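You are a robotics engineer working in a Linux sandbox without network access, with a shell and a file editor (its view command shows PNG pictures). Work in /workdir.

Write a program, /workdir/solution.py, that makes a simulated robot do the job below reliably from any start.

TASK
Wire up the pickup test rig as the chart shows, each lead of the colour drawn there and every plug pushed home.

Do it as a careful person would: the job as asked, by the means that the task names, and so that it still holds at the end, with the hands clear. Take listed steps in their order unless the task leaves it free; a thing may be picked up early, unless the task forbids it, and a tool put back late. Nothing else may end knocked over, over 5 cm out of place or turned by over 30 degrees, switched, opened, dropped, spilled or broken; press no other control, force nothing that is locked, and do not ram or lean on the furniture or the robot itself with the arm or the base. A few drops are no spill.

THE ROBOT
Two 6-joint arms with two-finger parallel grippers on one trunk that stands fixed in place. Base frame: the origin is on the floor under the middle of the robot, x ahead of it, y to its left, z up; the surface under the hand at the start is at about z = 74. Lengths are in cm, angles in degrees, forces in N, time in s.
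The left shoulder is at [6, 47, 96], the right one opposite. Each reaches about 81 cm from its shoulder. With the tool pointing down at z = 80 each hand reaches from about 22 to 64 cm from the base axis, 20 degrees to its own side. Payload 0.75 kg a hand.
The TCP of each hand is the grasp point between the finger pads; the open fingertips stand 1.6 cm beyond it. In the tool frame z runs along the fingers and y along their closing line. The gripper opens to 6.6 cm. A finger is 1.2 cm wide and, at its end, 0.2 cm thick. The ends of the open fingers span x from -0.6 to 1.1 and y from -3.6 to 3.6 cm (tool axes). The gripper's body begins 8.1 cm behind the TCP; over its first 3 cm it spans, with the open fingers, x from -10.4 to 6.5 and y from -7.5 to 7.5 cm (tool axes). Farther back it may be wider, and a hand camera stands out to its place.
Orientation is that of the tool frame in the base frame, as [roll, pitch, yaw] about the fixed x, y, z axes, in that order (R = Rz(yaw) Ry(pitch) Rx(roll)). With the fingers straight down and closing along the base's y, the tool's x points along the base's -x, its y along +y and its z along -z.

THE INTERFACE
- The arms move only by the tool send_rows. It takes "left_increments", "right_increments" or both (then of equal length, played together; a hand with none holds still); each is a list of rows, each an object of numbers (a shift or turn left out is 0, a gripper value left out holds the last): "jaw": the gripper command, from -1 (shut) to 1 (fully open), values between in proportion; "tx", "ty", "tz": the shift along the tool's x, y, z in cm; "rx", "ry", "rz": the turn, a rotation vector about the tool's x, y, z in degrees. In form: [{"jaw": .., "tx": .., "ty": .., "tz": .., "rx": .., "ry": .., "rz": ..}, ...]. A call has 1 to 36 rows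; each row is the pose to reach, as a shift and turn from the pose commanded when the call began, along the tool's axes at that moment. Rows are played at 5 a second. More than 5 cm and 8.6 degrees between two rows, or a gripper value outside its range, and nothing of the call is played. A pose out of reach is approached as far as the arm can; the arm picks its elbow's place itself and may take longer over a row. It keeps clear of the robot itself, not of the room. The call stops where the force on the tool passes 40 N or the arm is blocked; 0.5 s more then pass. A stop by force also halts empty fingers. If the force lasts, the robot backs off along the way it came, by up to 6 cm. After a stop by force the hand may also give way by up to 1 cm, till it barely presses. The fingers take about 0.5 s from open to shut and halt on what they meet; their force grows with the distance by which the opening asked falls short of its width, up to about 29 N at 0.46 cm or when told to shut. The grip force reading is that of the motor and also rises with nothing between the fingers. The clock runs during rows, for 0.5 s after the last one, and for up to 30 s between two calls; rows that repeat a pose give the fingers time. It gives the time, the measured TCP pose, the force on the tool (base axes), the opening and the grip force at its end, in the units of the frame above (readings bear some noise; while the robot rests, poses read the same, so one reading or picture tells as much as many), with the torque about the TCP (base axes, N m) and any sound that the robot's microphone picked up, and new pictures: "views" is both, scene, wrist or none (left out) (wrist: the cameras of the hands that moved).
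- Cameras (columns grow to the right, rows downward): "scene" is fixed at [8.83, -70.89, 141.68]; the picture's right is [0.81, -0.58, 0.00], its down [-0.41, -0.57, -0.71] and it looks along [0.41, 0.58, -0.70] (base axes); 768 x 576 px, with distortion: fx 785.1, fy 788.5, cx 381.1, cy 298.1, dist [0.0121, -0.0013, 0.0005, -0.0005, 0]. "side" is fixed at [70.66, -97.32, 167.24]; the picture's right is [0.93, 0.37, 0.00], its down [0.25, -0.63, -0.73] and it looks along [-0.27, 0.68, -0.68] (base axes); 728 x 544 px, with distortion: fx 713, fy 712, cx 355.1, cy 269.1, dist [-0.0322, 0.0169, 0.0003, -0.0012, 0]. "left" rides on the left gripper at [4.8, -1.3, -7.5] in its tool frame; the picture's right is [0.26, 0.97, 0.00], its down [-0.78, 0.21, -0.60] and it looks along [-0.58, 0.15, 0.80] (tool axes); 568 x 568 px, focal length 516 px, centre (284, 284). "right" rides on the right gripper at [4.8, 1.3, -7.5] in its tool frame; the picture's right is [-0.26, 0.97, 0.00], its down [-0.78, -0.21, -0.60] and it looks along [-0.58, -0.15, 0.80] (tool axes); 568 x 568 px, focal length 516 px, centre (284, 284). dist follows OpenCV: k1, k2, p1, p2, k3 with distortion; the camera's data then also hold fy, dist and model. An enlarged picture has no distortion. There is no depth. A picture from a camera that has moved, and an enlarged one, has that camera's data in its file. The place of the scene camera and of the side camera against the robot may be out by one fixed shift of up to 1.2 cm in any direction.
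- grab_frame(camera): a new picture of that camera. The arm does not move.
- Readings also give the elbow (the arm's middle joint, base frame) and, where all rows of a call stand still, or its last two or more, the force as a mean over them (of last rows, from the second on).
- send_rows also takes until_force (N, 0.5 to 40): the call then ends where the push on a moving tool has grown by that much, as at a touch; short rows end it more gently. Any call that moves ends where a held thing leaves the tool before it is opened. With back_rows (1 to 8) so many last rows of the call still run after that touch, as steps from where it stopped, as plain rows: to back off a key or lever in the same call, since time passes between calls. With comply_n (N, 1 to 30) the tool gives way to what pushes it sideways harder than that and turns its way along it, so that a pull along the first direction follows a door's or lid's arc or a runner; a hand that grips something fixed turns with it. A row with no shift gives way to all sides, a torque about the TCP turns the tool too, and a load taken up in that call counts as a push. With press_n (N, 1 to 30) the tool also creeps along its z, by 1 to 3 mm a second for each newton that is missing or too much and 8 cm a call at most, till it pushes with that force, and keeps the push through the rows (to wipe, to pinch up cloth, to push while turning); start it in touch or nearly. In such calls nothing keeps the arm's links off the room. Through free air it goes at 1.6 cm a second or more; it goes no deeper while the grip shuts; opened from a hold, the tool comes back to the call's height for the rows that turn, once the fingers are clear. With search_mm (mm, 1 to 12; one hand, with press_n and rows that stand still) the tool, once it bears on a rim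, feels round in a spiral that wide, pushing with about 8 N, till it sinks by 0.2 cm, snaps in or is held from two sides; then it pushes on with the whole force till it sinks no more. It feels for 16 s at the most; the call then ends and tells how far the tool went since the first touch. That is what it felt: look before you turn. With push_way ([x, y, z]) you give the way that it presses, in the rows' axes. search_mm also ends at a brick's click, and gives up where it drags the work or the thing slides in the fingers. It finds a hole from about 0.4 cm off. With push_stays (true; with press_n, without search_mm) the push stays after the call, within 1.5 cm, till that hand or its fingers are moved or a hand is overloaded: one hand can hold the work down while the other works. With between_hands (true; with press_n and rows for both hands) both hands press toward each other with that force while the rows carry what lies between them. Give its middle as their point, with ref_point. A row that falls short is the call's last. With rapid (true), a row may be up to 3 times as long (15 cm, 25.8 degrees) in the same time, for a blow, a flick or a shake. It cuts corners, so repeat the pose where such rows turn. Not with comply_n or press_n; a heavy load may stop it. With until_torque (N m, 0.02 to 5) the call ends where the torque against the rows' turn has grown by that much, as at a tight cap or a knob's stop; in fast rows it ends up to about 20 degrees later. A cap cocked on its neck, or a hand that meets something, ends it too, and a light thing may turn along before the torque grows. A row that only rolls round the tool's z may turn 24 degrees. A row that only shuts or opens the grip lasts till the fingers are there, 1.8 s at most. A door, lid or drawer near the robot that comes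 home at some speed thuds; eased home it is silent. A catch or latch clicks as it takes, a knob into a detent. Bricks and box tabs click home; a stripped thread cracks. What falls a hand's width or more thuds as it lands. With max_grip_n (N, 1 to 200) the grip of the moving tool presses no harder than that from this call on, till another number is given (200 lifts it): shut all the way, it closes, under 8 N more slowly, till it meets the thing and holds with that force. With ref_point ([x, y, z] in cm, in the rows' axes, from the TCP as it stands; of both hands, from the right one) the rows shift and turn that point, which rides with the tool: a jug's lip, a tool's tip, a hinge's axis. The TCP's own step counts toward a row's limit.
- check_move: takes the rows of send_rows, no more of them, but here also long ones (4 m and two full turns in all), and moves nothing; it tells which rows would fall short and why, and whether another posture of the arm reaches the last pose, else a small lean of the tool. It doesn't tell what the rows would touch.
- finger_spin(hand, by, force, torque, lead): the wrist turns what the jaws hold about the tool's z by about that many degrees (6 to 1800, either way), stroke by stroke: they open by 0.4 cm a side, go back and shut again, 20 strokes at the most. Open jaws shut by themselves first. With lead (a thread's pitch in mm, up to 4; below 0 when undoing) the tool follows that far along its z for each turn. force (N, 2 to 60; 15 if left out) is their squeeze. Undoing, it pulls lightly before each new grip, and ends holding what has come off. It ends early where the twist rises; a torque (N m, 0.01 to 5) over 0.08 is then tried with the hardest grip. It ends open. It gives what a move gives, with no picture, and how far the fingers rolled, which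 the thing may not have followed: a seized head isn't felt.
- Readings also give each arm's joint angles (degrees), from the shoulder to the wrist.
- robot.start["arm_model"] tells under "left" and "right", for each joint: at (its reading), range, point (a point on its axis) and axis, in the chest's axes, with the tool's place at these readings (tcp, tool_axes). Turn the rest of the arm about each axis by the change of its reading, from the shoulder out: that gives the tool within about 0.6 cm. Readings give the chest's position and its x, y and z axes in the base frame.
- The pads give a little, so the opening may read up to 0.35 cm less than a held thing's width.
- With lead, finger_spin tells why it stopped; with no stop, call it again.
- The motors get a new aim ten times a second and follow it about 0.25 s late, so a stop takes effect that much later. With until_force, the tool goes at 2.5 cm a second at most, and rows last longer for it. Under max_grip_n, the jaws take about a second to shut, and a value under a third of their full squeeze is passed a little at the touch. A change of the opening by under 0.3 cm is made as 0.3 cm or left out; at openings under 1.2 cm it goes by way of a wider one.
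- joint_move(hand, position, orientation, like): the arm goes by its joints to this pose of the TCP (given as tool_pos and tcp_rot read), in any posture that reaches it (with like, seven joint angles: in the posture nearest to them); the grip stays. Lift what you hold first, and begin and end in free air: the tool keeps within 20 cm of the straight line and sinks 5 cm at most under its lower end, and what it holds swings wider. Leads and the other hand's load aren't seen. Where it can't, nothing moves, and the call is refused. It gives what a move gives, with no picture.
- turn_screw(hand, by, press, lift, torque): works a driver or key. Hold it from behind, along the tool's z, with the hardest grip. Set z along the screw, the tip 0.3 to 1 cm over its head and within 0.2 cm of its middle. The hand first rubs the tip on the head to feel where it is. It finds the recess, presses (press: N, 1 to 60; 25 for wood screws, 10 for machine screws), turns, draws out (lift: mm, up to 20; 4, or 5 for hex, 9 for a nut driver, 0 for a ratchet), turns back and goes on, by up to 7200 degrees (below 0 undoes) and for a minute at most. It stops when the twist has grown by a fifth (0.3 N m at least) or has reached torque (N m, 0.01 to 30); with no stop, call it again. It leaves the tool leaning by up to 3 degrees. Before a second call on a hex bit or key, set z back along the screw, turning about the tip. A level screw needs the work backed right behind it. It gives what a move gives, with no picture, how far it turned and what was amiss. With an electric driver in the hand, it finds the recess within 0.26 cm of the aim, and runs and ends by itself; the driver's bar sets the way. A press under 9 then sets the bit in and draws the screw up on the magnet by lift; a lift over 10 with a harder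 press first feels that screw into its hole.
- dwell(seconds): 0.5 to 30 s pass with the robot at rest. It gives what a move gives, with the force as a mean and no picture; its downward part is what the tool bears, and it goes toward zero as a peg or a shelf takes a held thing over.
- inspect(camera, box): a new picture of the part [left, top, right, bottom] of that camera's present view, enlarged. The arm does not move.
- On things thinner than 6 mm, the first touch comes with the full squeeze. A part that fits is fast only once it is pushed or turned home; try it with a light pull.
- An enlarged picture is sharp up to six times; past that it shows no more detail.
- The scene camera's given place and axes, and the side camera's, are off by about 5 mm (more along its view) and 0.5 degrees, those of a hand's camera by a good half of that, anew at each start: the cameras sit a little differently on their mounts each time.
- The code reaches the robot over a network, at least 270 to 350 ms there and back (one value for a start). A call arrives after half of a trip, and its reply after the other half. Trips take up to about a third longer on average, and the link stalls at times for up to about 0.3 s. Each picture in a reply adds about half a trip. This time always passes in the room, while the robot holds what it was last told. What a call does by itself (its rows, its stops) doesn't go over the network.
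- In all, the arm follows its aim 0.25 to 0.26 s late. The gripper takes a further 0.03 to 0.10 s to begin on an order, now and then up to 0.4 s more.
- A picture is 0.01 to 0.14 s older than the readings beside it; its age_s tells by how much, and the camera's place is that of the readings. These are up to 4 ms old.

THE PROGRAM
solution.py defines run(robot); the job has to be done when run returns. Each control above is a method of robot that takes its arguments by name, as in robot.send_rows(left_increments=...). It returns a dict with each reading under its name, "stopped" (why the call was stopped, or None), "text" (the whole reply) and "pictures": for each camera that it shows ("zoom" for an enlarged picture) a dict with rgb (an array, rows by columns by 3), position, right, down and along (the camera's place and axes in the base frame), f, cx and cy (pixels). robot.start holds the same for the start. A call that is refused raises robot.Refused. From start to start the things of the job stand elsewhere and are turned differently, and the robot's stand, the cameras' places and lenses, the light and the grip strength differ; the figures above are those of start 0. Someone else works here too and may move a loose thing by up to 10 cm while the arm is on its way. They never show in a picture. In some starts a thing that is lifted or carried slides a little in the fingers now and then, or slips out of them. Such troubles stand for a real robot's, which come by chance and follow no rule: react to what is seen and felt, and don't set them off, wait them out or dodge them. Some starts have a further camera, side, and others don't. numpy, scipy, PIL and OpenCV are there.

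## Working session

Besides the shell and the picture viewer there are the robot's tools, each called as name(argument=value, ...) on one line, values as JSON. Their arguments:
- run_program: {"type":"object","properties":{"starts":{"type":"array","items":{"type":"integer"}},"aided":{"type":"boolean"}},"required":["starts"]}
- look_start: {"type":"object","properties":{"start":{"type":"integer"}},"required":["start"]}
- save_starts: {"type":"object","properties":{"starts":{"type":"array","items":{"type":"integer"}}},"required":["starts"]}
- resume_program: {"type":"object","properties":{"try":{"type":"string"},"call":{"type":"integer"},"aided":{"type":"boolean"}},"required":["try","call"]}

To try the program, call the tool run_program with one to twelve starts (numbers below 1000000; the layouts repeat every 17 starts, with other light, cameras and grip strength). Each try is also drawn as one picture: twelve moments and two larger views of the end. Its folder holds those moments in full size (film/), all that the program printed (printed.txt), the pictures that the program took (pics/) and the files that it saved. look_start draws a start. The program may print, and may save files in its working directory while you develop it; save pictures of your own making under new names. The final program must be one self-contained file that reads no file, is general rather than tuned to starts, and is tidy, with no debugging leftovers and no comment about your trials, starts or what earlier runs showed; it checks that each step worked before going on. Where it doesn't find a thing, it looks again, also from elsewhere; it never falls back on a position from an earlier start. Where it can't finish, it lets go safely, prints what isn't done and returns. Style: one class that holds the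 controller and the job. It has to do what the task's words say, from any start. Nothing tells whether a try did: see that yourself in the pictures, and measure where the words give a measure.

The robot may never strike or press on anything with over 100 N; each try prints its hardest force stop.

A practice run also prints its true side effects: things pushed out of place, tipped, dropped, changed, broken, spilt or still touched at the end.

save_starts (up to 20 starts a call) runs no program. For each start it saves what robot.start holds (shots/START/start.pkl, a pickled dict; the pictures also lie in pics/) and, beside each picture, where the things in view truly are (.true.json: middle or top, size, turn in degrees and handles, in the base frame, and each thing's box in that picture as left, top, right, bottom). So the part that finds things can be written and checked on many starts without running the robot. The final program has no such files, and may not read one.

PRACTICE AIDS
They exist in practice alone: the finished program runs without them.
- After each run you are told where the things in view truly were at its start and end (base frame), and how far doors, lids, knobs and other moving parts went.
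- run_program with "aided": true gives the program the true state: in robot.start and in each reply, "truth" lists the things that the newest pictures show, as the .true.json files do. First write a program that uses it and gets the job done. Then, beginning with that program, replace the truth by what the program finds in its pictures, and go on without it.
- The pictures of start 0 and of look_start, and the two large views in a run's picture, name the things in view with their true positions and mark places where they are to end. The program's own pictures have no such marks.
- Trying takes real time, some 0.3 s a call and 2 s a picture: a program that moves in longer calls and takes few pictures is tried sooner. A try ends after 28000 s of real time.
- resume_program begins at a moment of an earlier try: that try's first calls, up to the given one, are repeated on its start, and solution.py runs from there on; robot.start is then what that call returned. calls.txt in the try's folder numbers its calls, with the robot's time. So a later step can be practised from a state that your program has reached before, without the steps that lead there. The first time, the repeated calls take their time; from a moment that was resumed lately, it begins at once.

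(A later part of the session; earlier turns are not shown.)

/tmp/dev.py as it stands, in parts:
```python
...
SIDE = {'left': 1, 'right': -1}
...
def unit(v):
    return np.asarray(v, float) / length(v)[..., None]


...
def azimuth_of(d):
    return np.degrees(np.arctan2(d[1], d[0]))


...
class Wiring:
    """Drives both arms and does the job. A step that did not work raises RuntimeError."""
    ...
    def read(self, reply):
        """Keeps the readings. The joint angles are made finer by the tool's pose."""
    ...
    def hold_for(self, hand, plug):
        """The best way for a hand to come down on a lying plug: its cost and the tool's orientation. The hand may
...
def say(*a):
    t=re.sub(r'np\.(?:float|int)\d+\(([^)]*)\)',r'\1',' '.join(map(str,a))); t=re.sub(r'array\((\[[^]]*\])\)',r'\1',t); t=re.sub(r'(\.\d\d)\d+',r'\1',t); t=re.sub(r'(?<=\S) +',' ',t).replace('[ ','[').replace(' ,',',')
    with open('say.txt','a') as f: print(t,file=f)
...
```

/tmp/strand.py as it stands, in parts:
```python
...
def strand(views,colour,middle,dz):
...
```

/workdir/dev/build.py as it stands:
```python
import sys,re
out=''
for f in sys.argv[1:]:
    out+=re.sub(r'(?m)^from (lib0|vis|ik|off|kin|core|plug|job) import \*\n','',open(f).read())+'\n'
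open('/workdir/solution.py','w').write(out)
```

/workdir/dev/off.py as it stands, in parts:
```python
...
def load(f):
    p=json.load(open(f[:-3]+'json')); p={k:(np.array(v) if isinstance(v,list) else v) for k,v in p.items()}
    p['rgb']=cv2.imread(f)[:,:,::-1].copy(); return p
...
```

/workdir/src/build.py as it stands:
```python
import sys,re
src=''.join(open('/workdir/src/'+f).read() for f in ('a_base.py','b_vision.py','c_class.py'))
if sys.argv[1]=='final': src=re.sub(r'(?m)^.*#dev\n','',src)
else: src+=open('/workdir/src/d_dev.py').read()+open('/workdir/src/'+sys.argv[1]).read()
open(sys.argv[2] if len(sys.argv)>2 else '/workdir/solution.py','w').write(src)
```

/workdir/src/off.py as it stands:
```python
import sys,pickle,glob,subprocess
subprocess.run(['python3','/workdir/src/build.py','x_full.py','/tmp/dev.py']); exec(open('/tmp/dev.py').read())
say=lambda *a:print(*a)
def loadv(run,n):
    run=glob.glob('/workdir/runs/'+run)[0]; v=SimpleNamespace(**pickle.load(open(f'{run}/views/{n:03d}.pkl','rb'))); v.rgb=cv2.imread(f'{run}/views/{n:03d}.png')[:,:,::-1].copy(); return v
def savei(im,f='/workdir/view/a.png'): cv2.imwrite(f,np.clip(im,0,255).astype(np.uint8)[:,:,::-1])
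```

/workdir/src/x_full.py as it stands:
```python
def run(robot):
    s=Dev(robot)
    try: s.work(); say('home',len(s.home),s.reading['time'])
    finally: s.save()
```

```bash
cd /workdir; cat summ.py; python3 summ.py 043 | cut -c1-200; python3 summ.py 042 | cut -c1-200; cat /tmp/mode.py; cat /tmp/strand.py
```

```text
import sys,glob,re
for d in sorted(glob.glob('/workdir/runs/'+sys.argv[1]+('_start*' if '_' not in sys.argv[1] else '')),key=lambda d:int(d.split('start')[1])):
    out=d.split('start')[1]+':'
    for l in open(d+'/say.txt'):
        if l.startswith('=='): out+=' |'+re.search('yellow|blue|green|black|red',l).group(0)[:3]
        elif l.startswith('SABOTAGE'): out+=' SAB'+l.split()[1]
        elif l.startswith('FAIL') and 'on purpose' not in l: out+=' ['+re.sub(r'^the ','',l[5:].split(' call')[0])[:34]+' @'+re.search(r'call (\d+) \[',l).group(1)+']'
        elif 'sleeve' in l: out+=' sl'
        elif 'NO ENTRY' in l or 'SHALLOW' in l: out+=' '+l.strip()
        elif l.startswith('  pinch') and float(re.search(r'kink ([\d.]+)',l).group(1))>0: out+=' k'+re.search(r'kink ([\d.]+)',l).group(1)[:3]
        elif l.startswith(('home','check','CAPPED')): out+=' '+l.strip()
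    print(out)
21: |yel |blu |gre |bla |bla |bla |red check 0 [] home 14 1691.8
35: |yel |blu |gre |bla |bla |bla SHALLOW [plug has turned in the fingers @465] k0.2 [plug has turned in the fingers @511] |red check 0 [] home 14 2030.7
38: |yel |blu SHALLOW |gre |bla |bla |bla |red check 0 [] home 14 1753.3
42: |yel |blu |gre |bla |bla |bla |red check 0 [] home 14 1657.7
43: |yel |blu |gre |bla |bla |bla |red check 0 [] home 14 1711.4
45: |yel |blu |gre |bla sl sl [plug does not snap into amp in @381] |bla |bla [right hand does not have the plug @552] sl |red check 0 [] home 14 2081.8
46: |yel |blu |gre |bla |bla SHALLOW sl sl |bla |red check 0 [] home 14 1928.0
47: |yel |blu |gre |bla |bla |bla |red [left hand does not have the plug @538] check 0 [] home 14 1782.0
48: |yel |blu |gre |bla sl sl [plug does not snap into amp in @378] sl sl [plug does not snap into amp in @458] |bla |bla |red check 0 [] home 14 2051.8
49: |yel |blu |gre |bla |bla SHALLOW SHALLOW SHALLOW [plug does not go into volume out @460] k0.5 [cord is caught @497] [no plug hangs there @517] [right hand does not reach that far @540] [no plug ha
50: |yel |blu |gre |bla |bla SHALLOW sl |bla |red check 0 [] home 14 1816.3
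55: |yel |blu |gre |bla |bla |bla |red check 0 [] home 14 1693.9
import pickle,re,numpy as np,collections
res=pickle.load(open('/tmp/strand.pkl','rb'))
g=collections.defaultdict(list)
for sock,run,ns,first,p,s in res:
    pick=None
    for l in open(f'runs/{run}/say.txt'):
        if l.startswith('=='): pick=None; n=0
        if l.startswith('  found'): found=[np.array(x.split(),float) for x in re.findall(r'\(\[([^]]*)\]',l.replace(',',''))]
        if l.startswith('  option'):
            m=np.array(re.search(r'\[([^]]*)\]',l).group(1).split(),float); o=[f for f in found if 0.5<np.linalg.norm(f-m)<6]; n+=1
            pick=(f'{np.sign(m[0]-o[0][0]):+.0f}' if len(o)==1 else '?') if n==1 else 're'
        if l.startswith(f'  hanging [{ns[0]},'): break
    g[sock,pick].append('?' if s<.3 else 'straight' if abs(p[0])>5.5 else 'bulge')
for k in sorted(g,key=str): print(k,dict(collections.Counter(g[k])))
exec(open('/workdir/src/off.py').read())
import re,collections,sys
def strand(views,colour,middle,dz):
    images=[layers(v,colour,.8,5) for v in views]
    pts=grid(middle+UP*dz,(9,9,0),.2)
    keep=np.ones(len(pts),bool)
    for v,im in zip(views,images):
        keep&=sample(im,project(v,pts)[:,None])[:,0,3]>.3
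        side=unit(np.cross(UP,middle-v.T[:3,3])); keep&=abs((pts-middle)@side)>1
    pts=pts[keep]
    if not len(pts): return None,0
    best=(0,None)
    for d in DIRECTIONS[DIRECTIONS[:,2]>.8]:
        lines=pts[:,None]+d*np.linspace(-1.3,1.3,7)[:,None]
        s=np.prod([cord_likeness(v,im,lines,[.33]) for v,im in zip(views,images)],0)
        if s.max()>best[0]: best=(s.max(),pts[s.argmax()])
    return best[1],best[0]
res=[]
for d in sorted(sum((glob.glob(f'runs/{r}_start*') for r in sys.argv[1:]),[])):
    run=d.split('/')[1]; st=None
    for l in open(d+'/say.txt'):
        if l.startswith('=='): col=re.search("colour='(\w+)",l).group(1); worker=re.search("worker='(\w+)",l).group(1)
        if l.startswith(' step'): st=re.search(r"\['([a-z ]+)'\] \[\] None cord call (\d+)",l)
        if l.startswith('  hanging') and st:
            ns=[int(x) for x in re.search(r'\[(\d+), (\d+)\]',l).groups()]; views=[loadv(run,n) for n in ns]
            S=pickle.load(open(f'{d}/states/{int(st.group(2)):04d}.pkl','rb')); first=np.r_[S['rig']+SOCKETS[st.group(1)],TOP]
            ps=find_plugs(views,col,grid(first+(0,0,13),(12,9,2),.3),[-UP],.45); sock=st.group(1); st=None
            if not ps: continue
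            m=ps[0].middle; p,s=strand(views,col,m,2.5)
            if p is None: continue
            f=np.array([1,SIDE[worker],1]); res.append((sock,run,ns,(first-m)*f,(p-m)*f,s))
pickle.dump(res,open('/tmp/strand.pkl','wb'))
g=collections.defaultdict(list)
for r in res: g[r[0]].append(r)
for k,v in g.items():
    print(k,' '.join(f"{r[1].split('start')[1]}:({r[3][0]:.0f},{r[3][1]:.0f})>({r[4][0]:.1f},{r[4][1]:.1f}){'?' if r[5]<.3 else ''}" for r in v))Traceback (most recent call last):
  File "/workdir/summ.py", line 7, in <module>
    elif l.startswith('FAIL') and 'on purpose' not in l: out+=' ['+re.sub(r'^the ','',l[5:].split(' call')[0])[:34]+' @'+re.search(r'call (\d+) \[',l).group(1)+']'
                                                                                                                         ^^^^^^^^^^^^^^^^^^^^^^^^^^^^^^^^^^^
AttributeError: 'NoneType' object has no attribute 'group'
```

```bash
cd /workdir; python3 /tmp/mode.py; python3 summ.py 044 | cut -c1-330; ls runs | cut -c1-3 | uniq -c | tail -12 | tr '\n' ' '; python3 - <<'E'
import pickle,collections
res=pickle.load(open('/tmp/strand.pkl','rb'))
g=collections.defaultdict(list)
for r in res: g[r[0]].append(r)
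for k,v in g.items():
    print(k,' '.join(f"({r[3][0]:.0f},{r[3][1]:.0f})>({r[4][0]:.1f},{r[4][1]:.1f}){'?' if r[5]<.3 else ''}" for r in v[:12]))
E
```

```text
('battery', '+1') {'bulge': 22}
('battery', '-1') {'straight': 1}
('bridge pickup', '+1') {'bulge': 6}
('bridge pickup', '-1') {'straight': 15, 'bulge': 1, '?': 1}
('bridge pickup', 're') {'straight': 1}
('middle pickup', '+1') {'bulge': 1}
('middle pickup', '-1') {'straight': 18}
('neck pickup', '+1') {'bulge': 2}
('neck pickup', '-1') {'straight': 10, '?': 1}
('neck pickup', 're') {'bulge': 1}
('selector out', '+1') {'bulge': 8}
('selector out', '-1') {'straight': 14, '?': 1}
('tone in', '+1') {'?': 7}
('tone in', '-1') {'?': 2}
('tone out', '+1') {'?': 2}
('tone out', '-1') {'bulge': 1}
35: |yel |blu SHALLOW |gre |bla sl sl sl sl sl sl [plug does not snap into tone out @351] [right hand does not have the plug @361] |bla SHALLOW [plug has turned in the fingers @474] |bla |red check 0 [] home 14 2026.9
45: |yel |blu |gre |bla |bla |bla |red check 0 [] home 14 1689.5
47: |yel |blu |gre |bla |bla [left hand does not reach that far @363] SHALLOW [plug has turned in the fingers @415] sl sl sl sl sl sl [plug does not snap into tone in @484] [left hand does not have the plug @494] |bla |red check 0 [] home 14 2061.9
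48: |yel |blu |gre |bla |bla |bla |red check 0 [] home 14 1644.3
49: |yel |blu |gre |bla |bla |bla |red check 0 [] home 14 1640.4
53: |yel [right hand does not reach that far @50] [right hand does not reach that far @56] |blu |gre |bla |bla |bla |red NO ENTRY [plug has turned in the fingers @553] [left hand does not have the plug @567] k0.4 NO ENTRY NO ENTRY NO ENTRY [plug does not go into battery @665] CAPPED home 12 1999.8
57: |yel |blu |gre |bla |bla |bla |red check 0 [] home 14 1642.3
58: |yel |blu |gre [stopped in row 1 (right hand): the @188] |bla [stopped in row 9 (left hand): the  @331] sl sl |bla |bla |red check 0 [] home 14 2027.3
59: |yel |blu |gre |bla |bla [left hand does not have the plug @368] [stopped in row 9 (left hand): the  @420] [left hand does not reach that far @428] [left hand does not reach that far @434] [left hand does not reach that far @440] CAPPED home 8 1249.2
61: |yel |blu [plug is no longer there @101] |gre |bla |bla sl |bla |red check 0 [] home 14 1754.1
68: |yel |blu |gre |bla |bla SHALLOW [stopped in row 9 (left hand): the  @369] NO ENTRY [plug has turned in the fingers @417] SHALLOW NO ENTRY [plug has turned in the fingers @481] |bla |red check 0 [] home 14 2094.5
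73: |yel |blu |gre |bla |bla |bla |red check 0 [] home 14 1741.7
      1 033      12 034       1 035      12 036      12 037      12 038      12 039      10 040      12 041      10 042      12 043      12 044 middle pickup (8,1)>(8.8,0.2) (7,0)>(8.2,-0.6) (7,1)>(8.2,0.0) (7,0)>(8.8,0.6) (6,0)>(2.6,5.6) (7,1)>(8.8,0.2) (7,0)>(8.4,0.6) (7,0)>(8.4,0.8) (7,1)>(8.4,0.6) (7,1)>(8.8,0.2) (7,0)>(8.8,-0.2) (7,0)>(8.6,-0.2)
neck pickup (7,1)>(8.8,0.4) (7,0)>(8.8,0.6) (7,-0)>(3.8,4.4) (7,0)>(8.8,0.4)? (8,1)>(8.4,1.0) (8,0)>(8.8,0.4) (7,0)>(8.8,0.2) (8,0)>(8.8,0.2) (7,1)>(8.6,1.0) (8,3)>(3.8,2.2) (7,1)>(8.6,0.6) (7,-0)>(3.4,4.4)
bridge pickup (7,1)>(8.2,1.4) (7,0)>(8.2,-0.0) (6,1)>(6.8,1.0) (7,0)>(7.6,0.6) (9,3)>(0.8,1.2) (8,2)>(8.8,1.0) (6,-0)>(3.0,4.6) (8,0)>(7.8,0.4) (6,1)>(3.2,4.8) (7,-0)>(7.8,1.0) (6,1)>(2.2,2.8) (6,0)>(2.6,4.8)
selector out (6,-0)>(2.2,4.4) (8,0)>(8.6,-0.6) (7,0)>(7.8,-0.2) (8,0)>(8.4,0.2) (8,0)>(8.4,-0.2) (6,2)>(4.0,5.0) (6,2)>(3.0,3.4) (8,-0)>(8.6,-0.6) (7,-0)>(8.2,-0.2) (6,0)>(3.8,4.2) (8,-0)>(8.2,0.6) (7,-0)>(8.4,-0.6)
battery (7,-0)>(2.6,4.6) (6,0)>(3.0,4.4) (8,-0)>(8.4,-0.4) (7,0)>(3.2,5.2) (6,0)>(2.8,4.6) (6,0)>(2.8,5.2) (7,0)>(3.4,4.8) (6,1)>(3.4,5.2) (6,1)>(3.8,4.6) (7,0)>(3.2,4.6) (7,0)>(2.8,4.4) (7,-1)>(4.4,3.4)
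tone in (-8,-1)>(0.0,-7.8)? (-9,-1)>(-4.8,-4.2)? (-9,-0)>(-0.8,-7.4)? (-8,0)>(0.2,-8.2)? (-9,0)>(-1.2,-3.8)? (-8,0)>(-4.6,-0.4)? (-9,0)>(-0.4,-6.0)? (-8,1)>(-2.8,5.6)? (-9,-1)>(-0.6,-7.8)?
tone out (-9,-0)>(-4.2,7.4)? (-7,0)>(0.6,4.2) (-8,1)>(-1.0,-2.6)?
```

```bash
cd /workdir; cat > /tmp/pk.py <<'E'
import sys,glob,re,numpy as np,collections
g=collections.defaultdict(list)
for d in sorted(sum((glob.glob(f'runs/{r}_start*') for r in sys.argv[1:]),[])):
    txt=open(d+'/say.txt').read()
    for part in txt.split('\n==')[1:]:
        if 'SABOTAGE' in part: continue
        sock=re.search(r"sockets=\('([a-z ]+)'",part).group(1); worker=re.search("worker='(\w+)",part).group(1); side=re.search("side='(\w+)",part).group(1)
        pick=None;found=[]
        for l in part.split('\n'):
            if l.startswith('  found'): found+=[np.array(x.split(),float) for x in re.findall(r'\(\[([^]]*)\]',l.replace(',',''))]
            if l.startswith('  option'):
                m=np.array(re.search(r'\[([^]]*)\]',l).group(1).split(),float); o=[f for f in found if 0.5<np.linalg.norm(f-m)<6]
                pick=(f'{np.sign(m[0]-o[0][0]):+.0f}' if len(o)==1 else '?'); hand=l.split()[-1]; break
        if pick is None: continue
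        tr=''.join(c for c,k in (('F','FAIL'),('S','SHALLOW'),('N','NO ENTRY'),('s','sleeve')) if k in part)
        g[sock,pick,'own' if hand==worker else 'handed'].append((d.split('/')[1].replace('start',''),tr))
for k in sorted(g): print(k,len(g[k]),' '.join(a+':'+b for a,b in g[k] if b))
E
python3 /tmp/pk.py 039 040 041 042 043
```

```text
('battery', '+1', 'own') 21 039_7:s 041_38:Fs 041_43:s 043_47:F
('battery', '-1', 'own') 2 
('battery', '?', 'own') 1 039_8:F
('bridge pickup', '+1', 'own') 9 041_34:S 041_39:s 041_43:s
('bridge pickup', '-1', 'own') 15 041_41:F
('middle pickup', '+1', 'handed') 1 
('middle pickup', '+1', 'own') 1 
('middle pickup', '-1', 'handed') 16 039_19:s 039_2:F 039_3:F 039_53:Fs 039_6:F 040_19:s
('middle pickup', '-1', 'own') 22 041_43:s
('neck pickup', '+1', 'own') 4 041_35:F 043_38:S
('neck pickup', '-1', 'own') 21 039_1:FS 041_44:F
('selector out', '+1', 'own') 8 041_45:F 043_45:Fs
('selector out', '-1', 'own') 14 043_35:FS
('tone in', '+1', 'handed') 3 
('tone in', '+1', 'own') 22 039_4:S 041_41:F 041_42:F
('tone in', '-1', 'handed') 2 
('tone in', '-1', 'own') 4 043_46:Ss 043_49:FS 043_50:Ss
('tone in', '?', 'handed') 1 
('tone in', '?', 'own') 1 039_14:FSNs
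('tone out', '+1', 'handed') 4 040_4:s
('tone out', '+1', 'own') 17 
('tone out', '-1', 'handed') 2 040_5:F
('tone out', '-1', 'own') 7 041_45:Ss 043_45:Fs 043_48:Fs/tmp/pk.py:7: SyntaxWarning: invalid escape sequence '\w'
  sock=re.search(r"sockets=\('([a-z ]+)'",part).group(1); worker=re.search("worker='(\w+)",part).group(1); side=re.search("side='(\w+)",part).group(1)
/tmp/pk.py:7: SyntaxWarning: invalid escape sequence '\w'
  sock=re.search(r"sockets=\('([a-z ]+)'",part).group(1); worker=re.search("worker='(\w+)",part).group(1); side=re.search("side='(\w+)",part).group(1)
```

```bash
cd /workdir; cat src/off.py; cat > /tmp/opt.py <<'E'
exec(open('/workdir/src/off.py').read())
import re,sys,collections
g=collections.defaultdict(list)
for d in sorted(sum((glob.glob(f'runs/{r}_start*') for r in sys.argv[1:]),[])):
    txt=open(d+'/say.txt').read()
    for part in txt.split('\n==')[1:]:
        sock=re.search(r"sockets=\('([a-z ]+)'",part).group(1)
        call=int(re.search(r' step .* call (\d+)',part).group(1))
        S=pickle.load(open(f'{d}/states/{call:04d}.pkl','rb'))
        w=Wiring.__new__(Wiring); w.__dict__.update(S); w.lead.shared=False
        l=[l for l in part.split('\n') if l.startswith('  found')][0]
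        ps=[SimpleNamespace(middle=np.array(a.split(),float),axis=unit(np.array(b.split(),float)),score=float(c)) for a,b,c in re.findall(r'\(\[([^]]*)\] \[([^]]*)\] ([\d.]+)\)',l.replace(',',''))]
        ps.sort(key=lambda p:p.middle[0])
        g[sock].append(d.split('start')[1]+':'+' '.join(f'{p.middle[0]:.0f}/{azimuth_of(p.axis)+90*SIDE[w.lead.side]:.0f}/{w.hold_for(w.lead.side,p)[0]:.1f}/{p.score:.2f}' for p in ps))
for k,v in g.items(): print(k); print('  '+'\n  '.join(v))
E
python3 /tmp/opt.py 043 2>&1 | cut -c1-120
```

```text
import sys,pickle,glob,subprocess
subprocess.run(['python3','/workdir/src/build.py','x_full.py','/tmp/dev.py']); exec(open('/tmp/dev.py').read())
say=lambda *a:print(*a)
def loadv(run,n):
    run=glob.glob('/workdir/runs/'+run)[0]; v=SimpleNamespace(**pickle.load(open(f'{run}/views/{n:03d}.pkl','rb'))); v.rgb=cv2.imread(f'{run}/views/{n:03d}.png')[:,:,::-1].copy(); return v
def savei(im,f='/workdir/view/a.png'): cv2.imwrite(f,np.clip(im,0,255).astype(np.uint8)[:,:,::-1])
middle pickup
  21:45/7/0.0/0.64 49/7/0.0/0.63
  35:44/14/0.0/0.65 48/14/0.0/0.65
  38:45/7/0.0/0.62 49/6/0.0/0.62
  42:43/-2/0.0/0.61 47/-2/0.0/0.59
  43:54/-9/0.0/0.68 58/-10/0.0/0.67
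  45:55/10/0.0/0.62 59/10/0.0/0.62
  46:55/-28/0.0/0.65 58/-29/1.0/0.64
  47:50/2/0.0/0.63 54/2/0.0/0.63
  48:42/1/0.0/0.61 46/1/0.0/0.60
  49:52/3/0.0/0.62 56/4/0.0/0.62
  50:51/-1/0.0/0.62 55/-1/0.0/0.60
  55:45/7/0.0/0.65 49/6/0.0/0.63
neck pickup
  21:53/-4/0.0/0.66 57/-4/0.0/0.65
  35:53/-18/0.0/0.66 56/-18/0.0/0.66
  38:53/-4/0.0/0.66 57/-4/0.0/0.66
  42:52/-12/0.0/0.65 56/-13/0.0/0.64
  43:63/3/0.0/0.66 67/2/2.0/0.66
  45:65/-35/6.3/0.61 68/-34/inf/0.61
  46:67/-31/6.3/0.64 70/-31/16.0/0.65
  47:58/-14/0.0/0.64 62/-14/0.5/0.64
  48:54/-13/0.0/0.64 58/-13/3.4/0.64
  49:64/23/0.0/0.64 68/22/0.0/0.65
  50:60/-16/0.0/0.64 64/-16/1.5/0.64
  55:53/-4/0.0/0.67 57/-4/0.0/0.67
bridge pickup
  21:50/12/0.0/0.66 54/13/0.0/0.65
  35:50/6/0.0/0.63 53/6/0.0/0.62
  38:50/12/0.0/0.64 54/12/0.0/0.64
  42:51/34/0.0/0.60 55/34/0.5/0.61
  43:56/11/0.0/0.66 60/10/0.0/0.65
  45:59/28/0.5/0.65 62/32/2.5/0.65
  46:59/-11/0.0/0.65 63/-11/0.0/0.65
  47:52/2/0.0/0.64 56/3/0.0/0.63
  48:49/-2/0.0/0.63 53/-2/0.0/0.63
  49:60/-9/0.0/0.64 64/-9/0.5/0.64
  50:54/5/0.0/0.61 57/-38/0.0/0.63
  55:50/12/0.0/0.65 54/11/0.0/0.65
tone out
  21:25/8/1.0/0.69 29/8/0.0/0.69
  35:24/-4/1.0/0.70 28/-4/0.0/0.71
  38:25/7/1.0/0.73 29/8/0.0/0.71
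  42:24/8/2.0/0.67 28/9/0.0/0.66
  43:33/0/0.0/0.71 37/1/0.0/0.72
  45:35/-14/0.0/0.69 38/-14/0.0/0.68
  46:34/7/0.0/0.66 38/7/0.0/0.69
  47:31/-10/0.0/0.66 35/-11/0.0/0.65
  48:27/-5/0.0/0.69 30/-6/0.0/0.68
  49:33/-5/0.0/0.69 37/-4/0.0/0.71
  50:31/8/0.0/0.68 35/8/0.0/0.69
  55:25/8/1.0/0.70 29/7/0.0/0.70
tone in
  21:25/16/0.0/0.70 29/16/0.0/0.70 42/27/0.0/0.73 45/27/0.0/0.74
  35:29/1/0.0/0.66 33/1/0.0/0.64 38/-3/0.0/0.67 42/-3/0.0/0.68
  38:20/-19/15.9/0.50 20/17/4.4/0.51 25/16/0.0/0.70 29/15/0.0/0.69 42/27/0.0/0.71 45/27/0.0/0.72
  42:26/17/0.0/0.66 30/18/0.0/0.64 39/27/0.0/0.64 42/27/0.0/0.67
  43:37/-6/0.0/0.71 41/-6/0.0/0.69 49/-2/0.0/0.72 53/-2/0.0/0.73
  45:42/8/0.0/0.68 46/8/0.0/0.68 50/8/0.0/0.71 54/8/0.0/0.73
  46:38/-23/0.0/0.72 41/-23/0.0/0.73 48/2/0.0/0.73 52/2/0.0/0.72
  47:24/-157/3.0/0.51 24/-15/3.0/0.53 34/-12/0.0/0.70 38/-12/0.0/0.70 44/9/0.0/0.69 48/9/0.0/0.72
  48:27/-15/0.5/0.72 31/-15/0.0/0.70 37/-27/0.0/0.70 41/-27/0.0/0.72
  49:39/33/0.0/0.70 41/33/0.0/0.70 47/-10/0.0/0.73 51/-11/0.0/0.72
  50:32/13/0.0/0.71 36/13/0.0/0.68 44/-5/0.0/0.71 48/-5/0.0/0.71
  55:25/15/0.0/0.70 29/16/0.0/0.70 42/27/0.0/0.70 45/27/0.0/0.73
selector out
  21:25/16/0.0/0.71 29/15/0.0/0.71
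  35:29/1/0.0/0.67 33/1/0.0/0.67
  38:20/22/3.5/0.51 20/-20/15.9/0.51 25/16/0.0/0.71 29/16/0.0/0.69
  42:26/17/0.0/0.67 30/18/0.0/0.64
  43:37/-5/0.0/0.71 41/-5/0.0/0.69
  45:42/9/0.0/0.70 46/9/0.0/0.70
  46:38/-23/0.0/0.72 41/-23/0.0/0.72
  47:24/-163/2.5/0.52 24/-8/2.0/0.51 34/-11/0.0/0.70 38/-12/0.0/0.69
  48:27/-15/0.5/0.72 31/-14/0.0/0.70
  50:32/13/0.0/0.69 36/13/0.0/0.68
  55:25/15/0.0/0.71 29/16/0.0/0.70
battery
  21:35/6/0.0/0.61 39/6/0.0/0.63
  35:36/-16/0.0/0.64 40/-16/0.0/0.66
  38:36/7/0.0/0.64 40/7/0.0/0.64
  42:34/5/0.0/0.60 38/4/0.0/0.63
  43:44/7/0.0/0.65 48/7/0.0/0.67
  45:47/17/0.0/0.62 51/17/0.0/0.63
  46:46/7/0.0/0.62 50/7/0.0/0.64
  47:42/18/0.0/0.61 46/18/0.0/0.62
  48:35/10/0.0/0.62 38/7/0.0/0.64
  50:42/-4/0.0/0.62 46/-3/0.0/0.63
  55:35/6/0.0/0.65 39/7/0.0/0.66
```

```bash
cd /workdir; cat > /tmp/pk2.py <<'E'
import sys,glob,re,numpy as np,collections
g=collections.defaultdict(list)
for d in sorted(sum((glob.glob(f'runs/{r}_start*') for r in sys.argv[1:]),[])):
    txt=open(d+'/say.txt').read()
    for part in txt.split('\n==')[1:]:
        if 'SABOTAGE' in part: continue
        sock=re.search(r"sockets=\('([a-z ]+)'",part).group(1); worker=re.search(r"worker='(\w+)",part).group(1)
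        pick=None;found=[]
        for l in part.split('\n'):
            if l.startswith('  found'): found+=[np.array(x.split(),float) for x in re.findall(r'\(\[([^]]*)\]',l.replace(',',''))]
            if l.startswith('  option'):
                m=np.array(re.search(r'\[([^]]*)\]',l).group(1).split(),float); o=[f for f in found if 0.5<np.linalg.norm(f-m)<6]
                pick=(f'{np.sign(m[0]-o[0][0]):+.0f}' if len(o)==1 else '?'); hand=l.split()[-1]; break
        if pick is None or hand!=worker or 'shared=True' in part: continue
        t=re.findall(r'  take (-?\d+) ([\d.]+)',part)[:2]
        if t: g[sock,pick].append('>'.join(f'{float(w):.2f}'[1:] if float(w)>=1 else w for a,w in t))
for k in sorted(g): print(k,' '.join(sorted(g[k])))
E
python3 /tmp/pk2.py 042 043 044; cat /tmp/cw.py | head -30
```

```text
('battery', '+1') .00>.12 .09 .12 .15 .16 .22>.21 .22>.22 .22>.22 .22>.22 .22>.22 .22>.22 .22>.22 .22>.22 .23>.12 .23>.23 .23>.25 .24>.20 .25>.16 .25>.16 0.78>.11 0.79>.03
('battery', '-1') .11
('bridge pickup', '+1') .12 .20>.08 .23>.12 .23>.22 .25>.09 .25>.12
('bridge pickup', '-1') .10 .11 .12 .13 .15 .16 .16 .16 .16 .18 .19>.19 .20>.21 .22>.10 .22>.11 .22>.20 .23>.12 .23>.14 .23>.14
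('middle pickup', '+1') .22>.10
('middle pickup', '-1') .08 .10 .10 .11 .12 .12 .12 .13 .13 .14 .15 .15 .15 .16 .18 .20>.14 .22>.15 .23>.10 .23>.10 .23>.11 .23>.17 .24>.15
('neck pickup', '+1') .14 .22>.10 .22>.13
('neck pickup', '-1') .08 .10 .10 .11 .11 .13 .14 .15 .15 .16 .18 .18 .20>.12 .22>.09 .22>.12 .22>.12 .22>.12 .22>.13 .22>.16 .23>.15 .26>.11
('selector out', '+1') .12 .16 .24>.08 .24>.14 .24>.20 0.72>.10 0.78>0.81
('selector out', '-1') .11 .12 .13 .15>.08 .16 .17 .18 .21>.16 .22>.09 .22>.14 .22>.18 .24>.09 .24>.13 .25>.12 .25>.15
('tone in', '+1') .07 .08 .11 .11 .12 .15 .18 .22>.10 .22>.22
('tone in', '-1') .23>.11 .25>.12 .25>.15
('tone out', '+1') .08 .09 .09 .10 .12 .15 .22>.15 .22>.22 .23>.14
('tone out', '-1') .11 .22>.13 .23>.18
import re,glob,sys,collections,numpy as np
R=[]
for d in sorted(sum((glob.glob(f'runs/{r}_start*') for r in sys.argv[1:]),[])):
    w=None;cur=None;hist=[]
    for l in open(d+'/say.txt'):
        if l.startswith('=='): col=re.search(r"colour='(\w+)",l).group(1)
        if l.startswith('  take'): w=float(l.split()[2]); hist.append(w); way=int(l.split()[1])
        if l.startswith('  approach'):
            cur=dict(run=d[5:].replace('start',''),col=col,sock=' '.join(l.split()[1:-2]),w=w,hist=hist,n=0,ev='',snap=False,way=way if w else None,tilts=[],widths=[]); R.append(cur); w=None; hist=[]
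        if cur:
            if l.startswith('  in hand'): cur['tilts'].append(float(l.split('tilt')[1].split()[0]))
            if l.startswith('   press') and not cur['snap']: cur['n']+=1; cur['widths'].append(float(l.split()[-1]))
            if 'heard: snap' in l: cur['snap']=True
            if 'sleeve' in l: cur['ev']+='s'
            if 'SHALLOW' in l: cur['ev']+='S'
            if 'NO ENTRY' in l: cur['ev']+='N'
            if l.startswith('FAIL'): cur['ev']+='F'; cur=None
            elif l.startswith(' step'): cur=None
for lo,hi in ((0,1.07),(1.07,1.13),(1.13,1.185),(1.185,2)):
    s=[r for r in R if r['w'] and lo<=r['w']<hi]
    print(lo,hi,len(s),'pushes',np.bincount([min(r['n'],6) for r in s]),[(r['run'],r['sock'][:9],r['ev']) for r in s if r['ev']])
s=[r for r in R if not r['w']]; print('table',len(s),np.bincount([min(r['n'],6) for r in s]),[(r['run'],r['sock'][:9],r['ev']) for r in s if r['ev']])
print([(r['hist'],r['n'],r['widths'][-1:]) for r in R if r['w'] and r['w']>=1.185])
print('first widths',np.histogram([r['hist'][0] for r in R if r['hist']],[0,1.05,1.1,1.15,1.185,1.21,1.24,1.27,2])[0])
```

```bash
cd /workdir; cat /tmp/hs.py; python3 /tmp/hs.py 041 042 043 044 2>&1 | cut -c1-400; grep -n -B12 -A3 "FAIL" runs/044_start53/say.txt | sed -n 1,50p | cut -c1-200
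```

```text
import re,glob,pickle,numpy as np,sys,collections
S=[]
for d in sorted(sum((glob.glob(f'runs/{r}_start*') for r in sys.argv[1:]),[])):
    cur=None
    for l in open(d+'/say.txt'):
        if l.startswith('=='): col=re.search('yellow|blue|green|black|red',l).group(0)
        if l.startswith('  approach'): sock=' '.join(l.split()[1:-2])
        if l.startswith('  ref'):
            cur=dict(run=d[5:],col=col,sock=sock,n=int(l.split()[1]),ev=[],out=None,h=[float(x) for x in re.search(r'hole \[([^]]*)\]',l).group(1).split()]); S.append(cur)
        elif cur and cur['out'] is None:
            if l.startswith('  try'): cur['ev'].append(('t',[float(x) for x in re.search(r'got \[([^]]*)\]',l).group(1).split()]))
            elif l.startswith('   press 5.0'): cur['ev'].append(('p',[float(x) for x in re.search(r'\[([^]]*)\]',l).group(1).split()]))
            elif 'snap' in l and 'TEXT' in l: cur['out']='snap'
            elif 'SHALLOW' in l: cur['out']='SHALLOW'
            elif 'NO ENTRY' in l: cur['out']='NOENTRY'
            elif l.startswith('  corner'): cur['out']='nosnap'
            elif l.startswith('FAIL'): cur['out']='FAIL'
pickle.dump(S,open('/tmp/S.pkl','wb'))
print(len(S),collections.Counter(s['out'] for s in S))
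print('tries',sorted(collections.Counter((sum(e[0]=='t' for e in s['ev']),s['out']) for s in S).items(),key=str))
for s in S:
    if any(e[0]=='p' for e in s['ev'][:-1]) or s['out'] in('SHALLOW','NOENTRY'):
        print(s['run'].replace('start',''),s['sock'][:10],s['n'],' '.join(f"{e[0]}{e[1][2]:.2f}".replace('0.','.') for e in s['ev']),s['out'])
print('ended by press',[(s['ev'][-2][1][2],s['out'][:2]) for s in S if s['ev'] and s['ev'][-1][0]=='p'])
579 Counter({'snap': 541, 'nosnap': 17, 'SHALLOW': 14, 'NOENTRY': 6, 'FAIL': 1})
tries [((0, 'NOENTRY'), 1), ((1, 'SHALLOW'), 8), ((1, 'nosnap'), 10), ((1, 'snap'), 473), ((2, 'SHALLOW'), 3), ((2, 'nosnap'), 4), ((2, 'snap'), 59), ((3, 'FAIL'), 1), ((3, 'SHALLOW'), 1), ((3, 'nosnap'), 1), ((3, 'snap'), 4), ((4, 'SHALLOW'), 2), ((4, 'nosnap'), 1), ((4, 'snap'), 5), ((6, 'NOENTRY'), 5), ((6, 'nosnap'), 1)]
041_34 selector b 85 t-.33 SHALLOW
041_34 tone out 104 t-.11 p.01 t-.25 snap
041_35 middle pic 29 t-.09 p-.00 t-.38 snap
041_45 amp in 110 t-.51 SHALLOW
043_35 volume in 165 t-.08 p-.08 t-.25 SHALLOW
043_38 selector n 66 t-.34 SHALLOW
043_38 selector o 168 t-.20 p-.00 t-.28 snap
043_46 volume out 144 t-.43 SHALLOW
043_48 neck picku 57 t-.07 p-.03 t-.30 snap
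043_49 amp in 119 t-.08 p-.02 t-.32 snap
043_49 volume out 146 t-.09 p-.35 SHALLOW
043_49 volume out 151 t-.37 SHALLOW
043_49 volume out 156 t-.40 SHALLOW
043_50 volume out 142 t-.35 SHALLOW
044_35 selector n 66 t.03 t-.09 p-.28 SHALLOW
044_35 tone out 112 t-.03 t-.08 p-.03 t-.12 p-.04 t-.21 p-.10 nosnap
044_35 tone in 150 t-.01 t-.05 t-.16 p-.03 t-.24 SHALLOW
044_47 tone in 135 t-.04 t-.09 p-.14 SHALLOW
044_48 battery 173 t-.06 t-.04 t-.08 p-.10 t-.23 snap
044_49 selector m 41 t-.08 p-.03 t-.35 snap
044_53 amp power 187 t-.08 p-.00 t-.15 p-.05 t-.17 p-.01 t-.18 p-.03 t-.15 p-.05 t-.10 p-.00 NOENTRY
044_53 battery 234 t-.06 t-.05 t-.07 p-.00 t-.07 t-.06 t-.06 NOENTRY
044_53 battery 238 t.03 t.03 t.04 t.02 t.01 t.03 NOENTRY
044_53 battery 242 t.02 t.02 t.01 t.02 t.01 t.02 NOENTRY
044_59 tone in 138 t-.01 t-.10 p-.11 t-.38 FAIL
044_68 tone in 127 t-.02 t-.13 p-.08 t-.28 SHALLOW
044_68 tone in 141 t.01 t-.04 t-.06 t-.08 p-.00 t-.09 p-.02 t-.12 p-.03 NOENTRY
044_68 tone in 159 t-.03 t-.06 t-.13 p-.08 t-.22 p-.08 SHALLOW
044_68 tone in 167  NOENTRY
044_73 selector n 65 t-.07 p-.01 t-.34 snap
ended by press [(-0.09, 'sn'), (-0.1, 'sn'), (-0.22, 'sn'), (-0.2, 'sn'), (-0.17, 'sn'), (-0.16, 'sn'), (-0.21, 'sn'), (-0.11, 'sn'), (-0.08, 'sn'), (-0.1, 'sn'), (-0.1, 'sn'), (-0.08, 'sn'), (-0.09, 'sn'), (-0.13, 'sn'), (-0.08, 'sn'), (-0.13, 'sn'), (-0.1, 'sn'), (-0.08, 'sn'), (-0.11, 'no'), (-0.09, 'sn'), (-0.19, 'sn'), (-0.21, 'sn'), (-0.2, 'sn'), (-0.21, 'sn'), (-0.08, 'sn'), (-0.1, 'sn'), (
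22-  option -6.2 [52.98 24.77 74.6 ] left
23-  pick view 20 [([0.01, -0.01, 0. ], 0.63)]
24-  pick view 21 [([-0.03, 0.04, 0. ], 0.64)]
25-  closed 1.08 opening 3.4 at [0.21 0.13 -0.2 ] tilt 50.18
26- step yellow [] [] None plug call 35 t 119.7
27-  hanging [22, 23] [([0.57, -1.73, -1.32], [-0.04, -0.08, -1. ], 0.76)]
28-  hanging [24, 25] [([-0.05, -0.06, 0. ], [-0.02, -0.06, -1. ], 0.75)]
29-  take -20 1.08 26
30- step yellow [] [] plug plug call 46 t 174.5
31-  approach middle pickup 69.13 50.94
32-  carried [0.08 -0.16 0.04] [[1.0, 0.2, 1.9], [2.7, -0.5, 1.3]]
33-  in hand 29 [0.27 0.05 1.13] was [0.18 0. 1.06] tilt 47.27 49.92 0.60
34:FAIL the right hand does not reach that far call 50 [1.08, 1.08]
35-  shot 1
36- step yellow [] [] plug plug call 52 t 184.1
37-  approach middle pickup 69.13 50.94
38-  carried [-0.17 -0.1 -0.06] [[-8.6, -5.9, 1.1], [1.0, -0.1, 2.4]]
39-  in hand 32 [0.29 0.04 1.15] was [0.27 0.05 1.13] tilt 47.27 47.27 0.61
40:FAIL the right hand does not reach that far call 56 [1.08, 1.08]
41-  shot 2
42- step yellow [] [] plug plug call 57 t 195.6
43-  approach middle pickup 69.13 50.94
--
324-   press 5.0 tilt 60.14 [-0. 0.05 -0.01] F [-4.89 -1.48 9.2 ] 1.08
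325-  try [0.04 -0.04] got [0.03 0.05 -0.18]
326-   press 5.0 tilt 60.41 [0.02 0.01 -0.03] F [-4.69 -2.55 10.5 ] 1.08
327-  try [0.04 -0.04] got [-0.01 0. -0.15]
328-   press 5.0 tilt 60.23 [-0.05 0.05 -0.05] F [-4.02 -0.22 9.2 ] 1.08
329-  try [0.12 -0.04] got [0.14 -0.02 -0.1 ]
330-   press 5.0 tilt 60.51 [-0.04 0.06 -0. ] F [-3.69 -0.48 7.5 ] 1.08
331-  NO ENTRY
332-  in hand 190 [1.04 0.16 1.64] was [0.86 0.11 1.54] tilt 66.88 61.57 0.64
333-  in hand 193 [1.05 0.21 1.64] was [0.86 0.11 1.54] tilt 65.51 61.57 0.63
334-   TEXT ['heard: pop']
335-  in hand 196 [1.05 0.19 1.64] was [0.86 0.11 1.54] tilt 67.06 61.57 0.63
336:FAIL the plug has turned in the fingers call 553 [1.08, 2.96]
337-  shot 9
338- step red ['battery'] [] plug None call 558 t 1647.4
339- step red ['battery'] [] None None call 562 t 1657.8
340-  approach battery -67.92 50.86
341:FAIL the left hand does not have the plug call 567 [0.0, 2.96]
342-  shot 10
343- step red [] [] None None call 572 t 1681.2
344-  rig views [197, 198, 199, 200, 201, 202, 203, 204]
--
383-  try [0.12 -0. ] got [0.03 0.01 0.01]
384-  try [0.16 -0. ] got [0.16 0. 0.03]
385-  NO ENTRY
386-  in hand 241 [-0.34 0.38 0.88] was [-0.37 0.34 0.86] tilt 48.01 53.32 0.47
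387-  ref 242 stroke err [0.38 0.32 0.41] hole [-0.69 -0.01 0.41] seen [0.14 -0.11 0. ]
```

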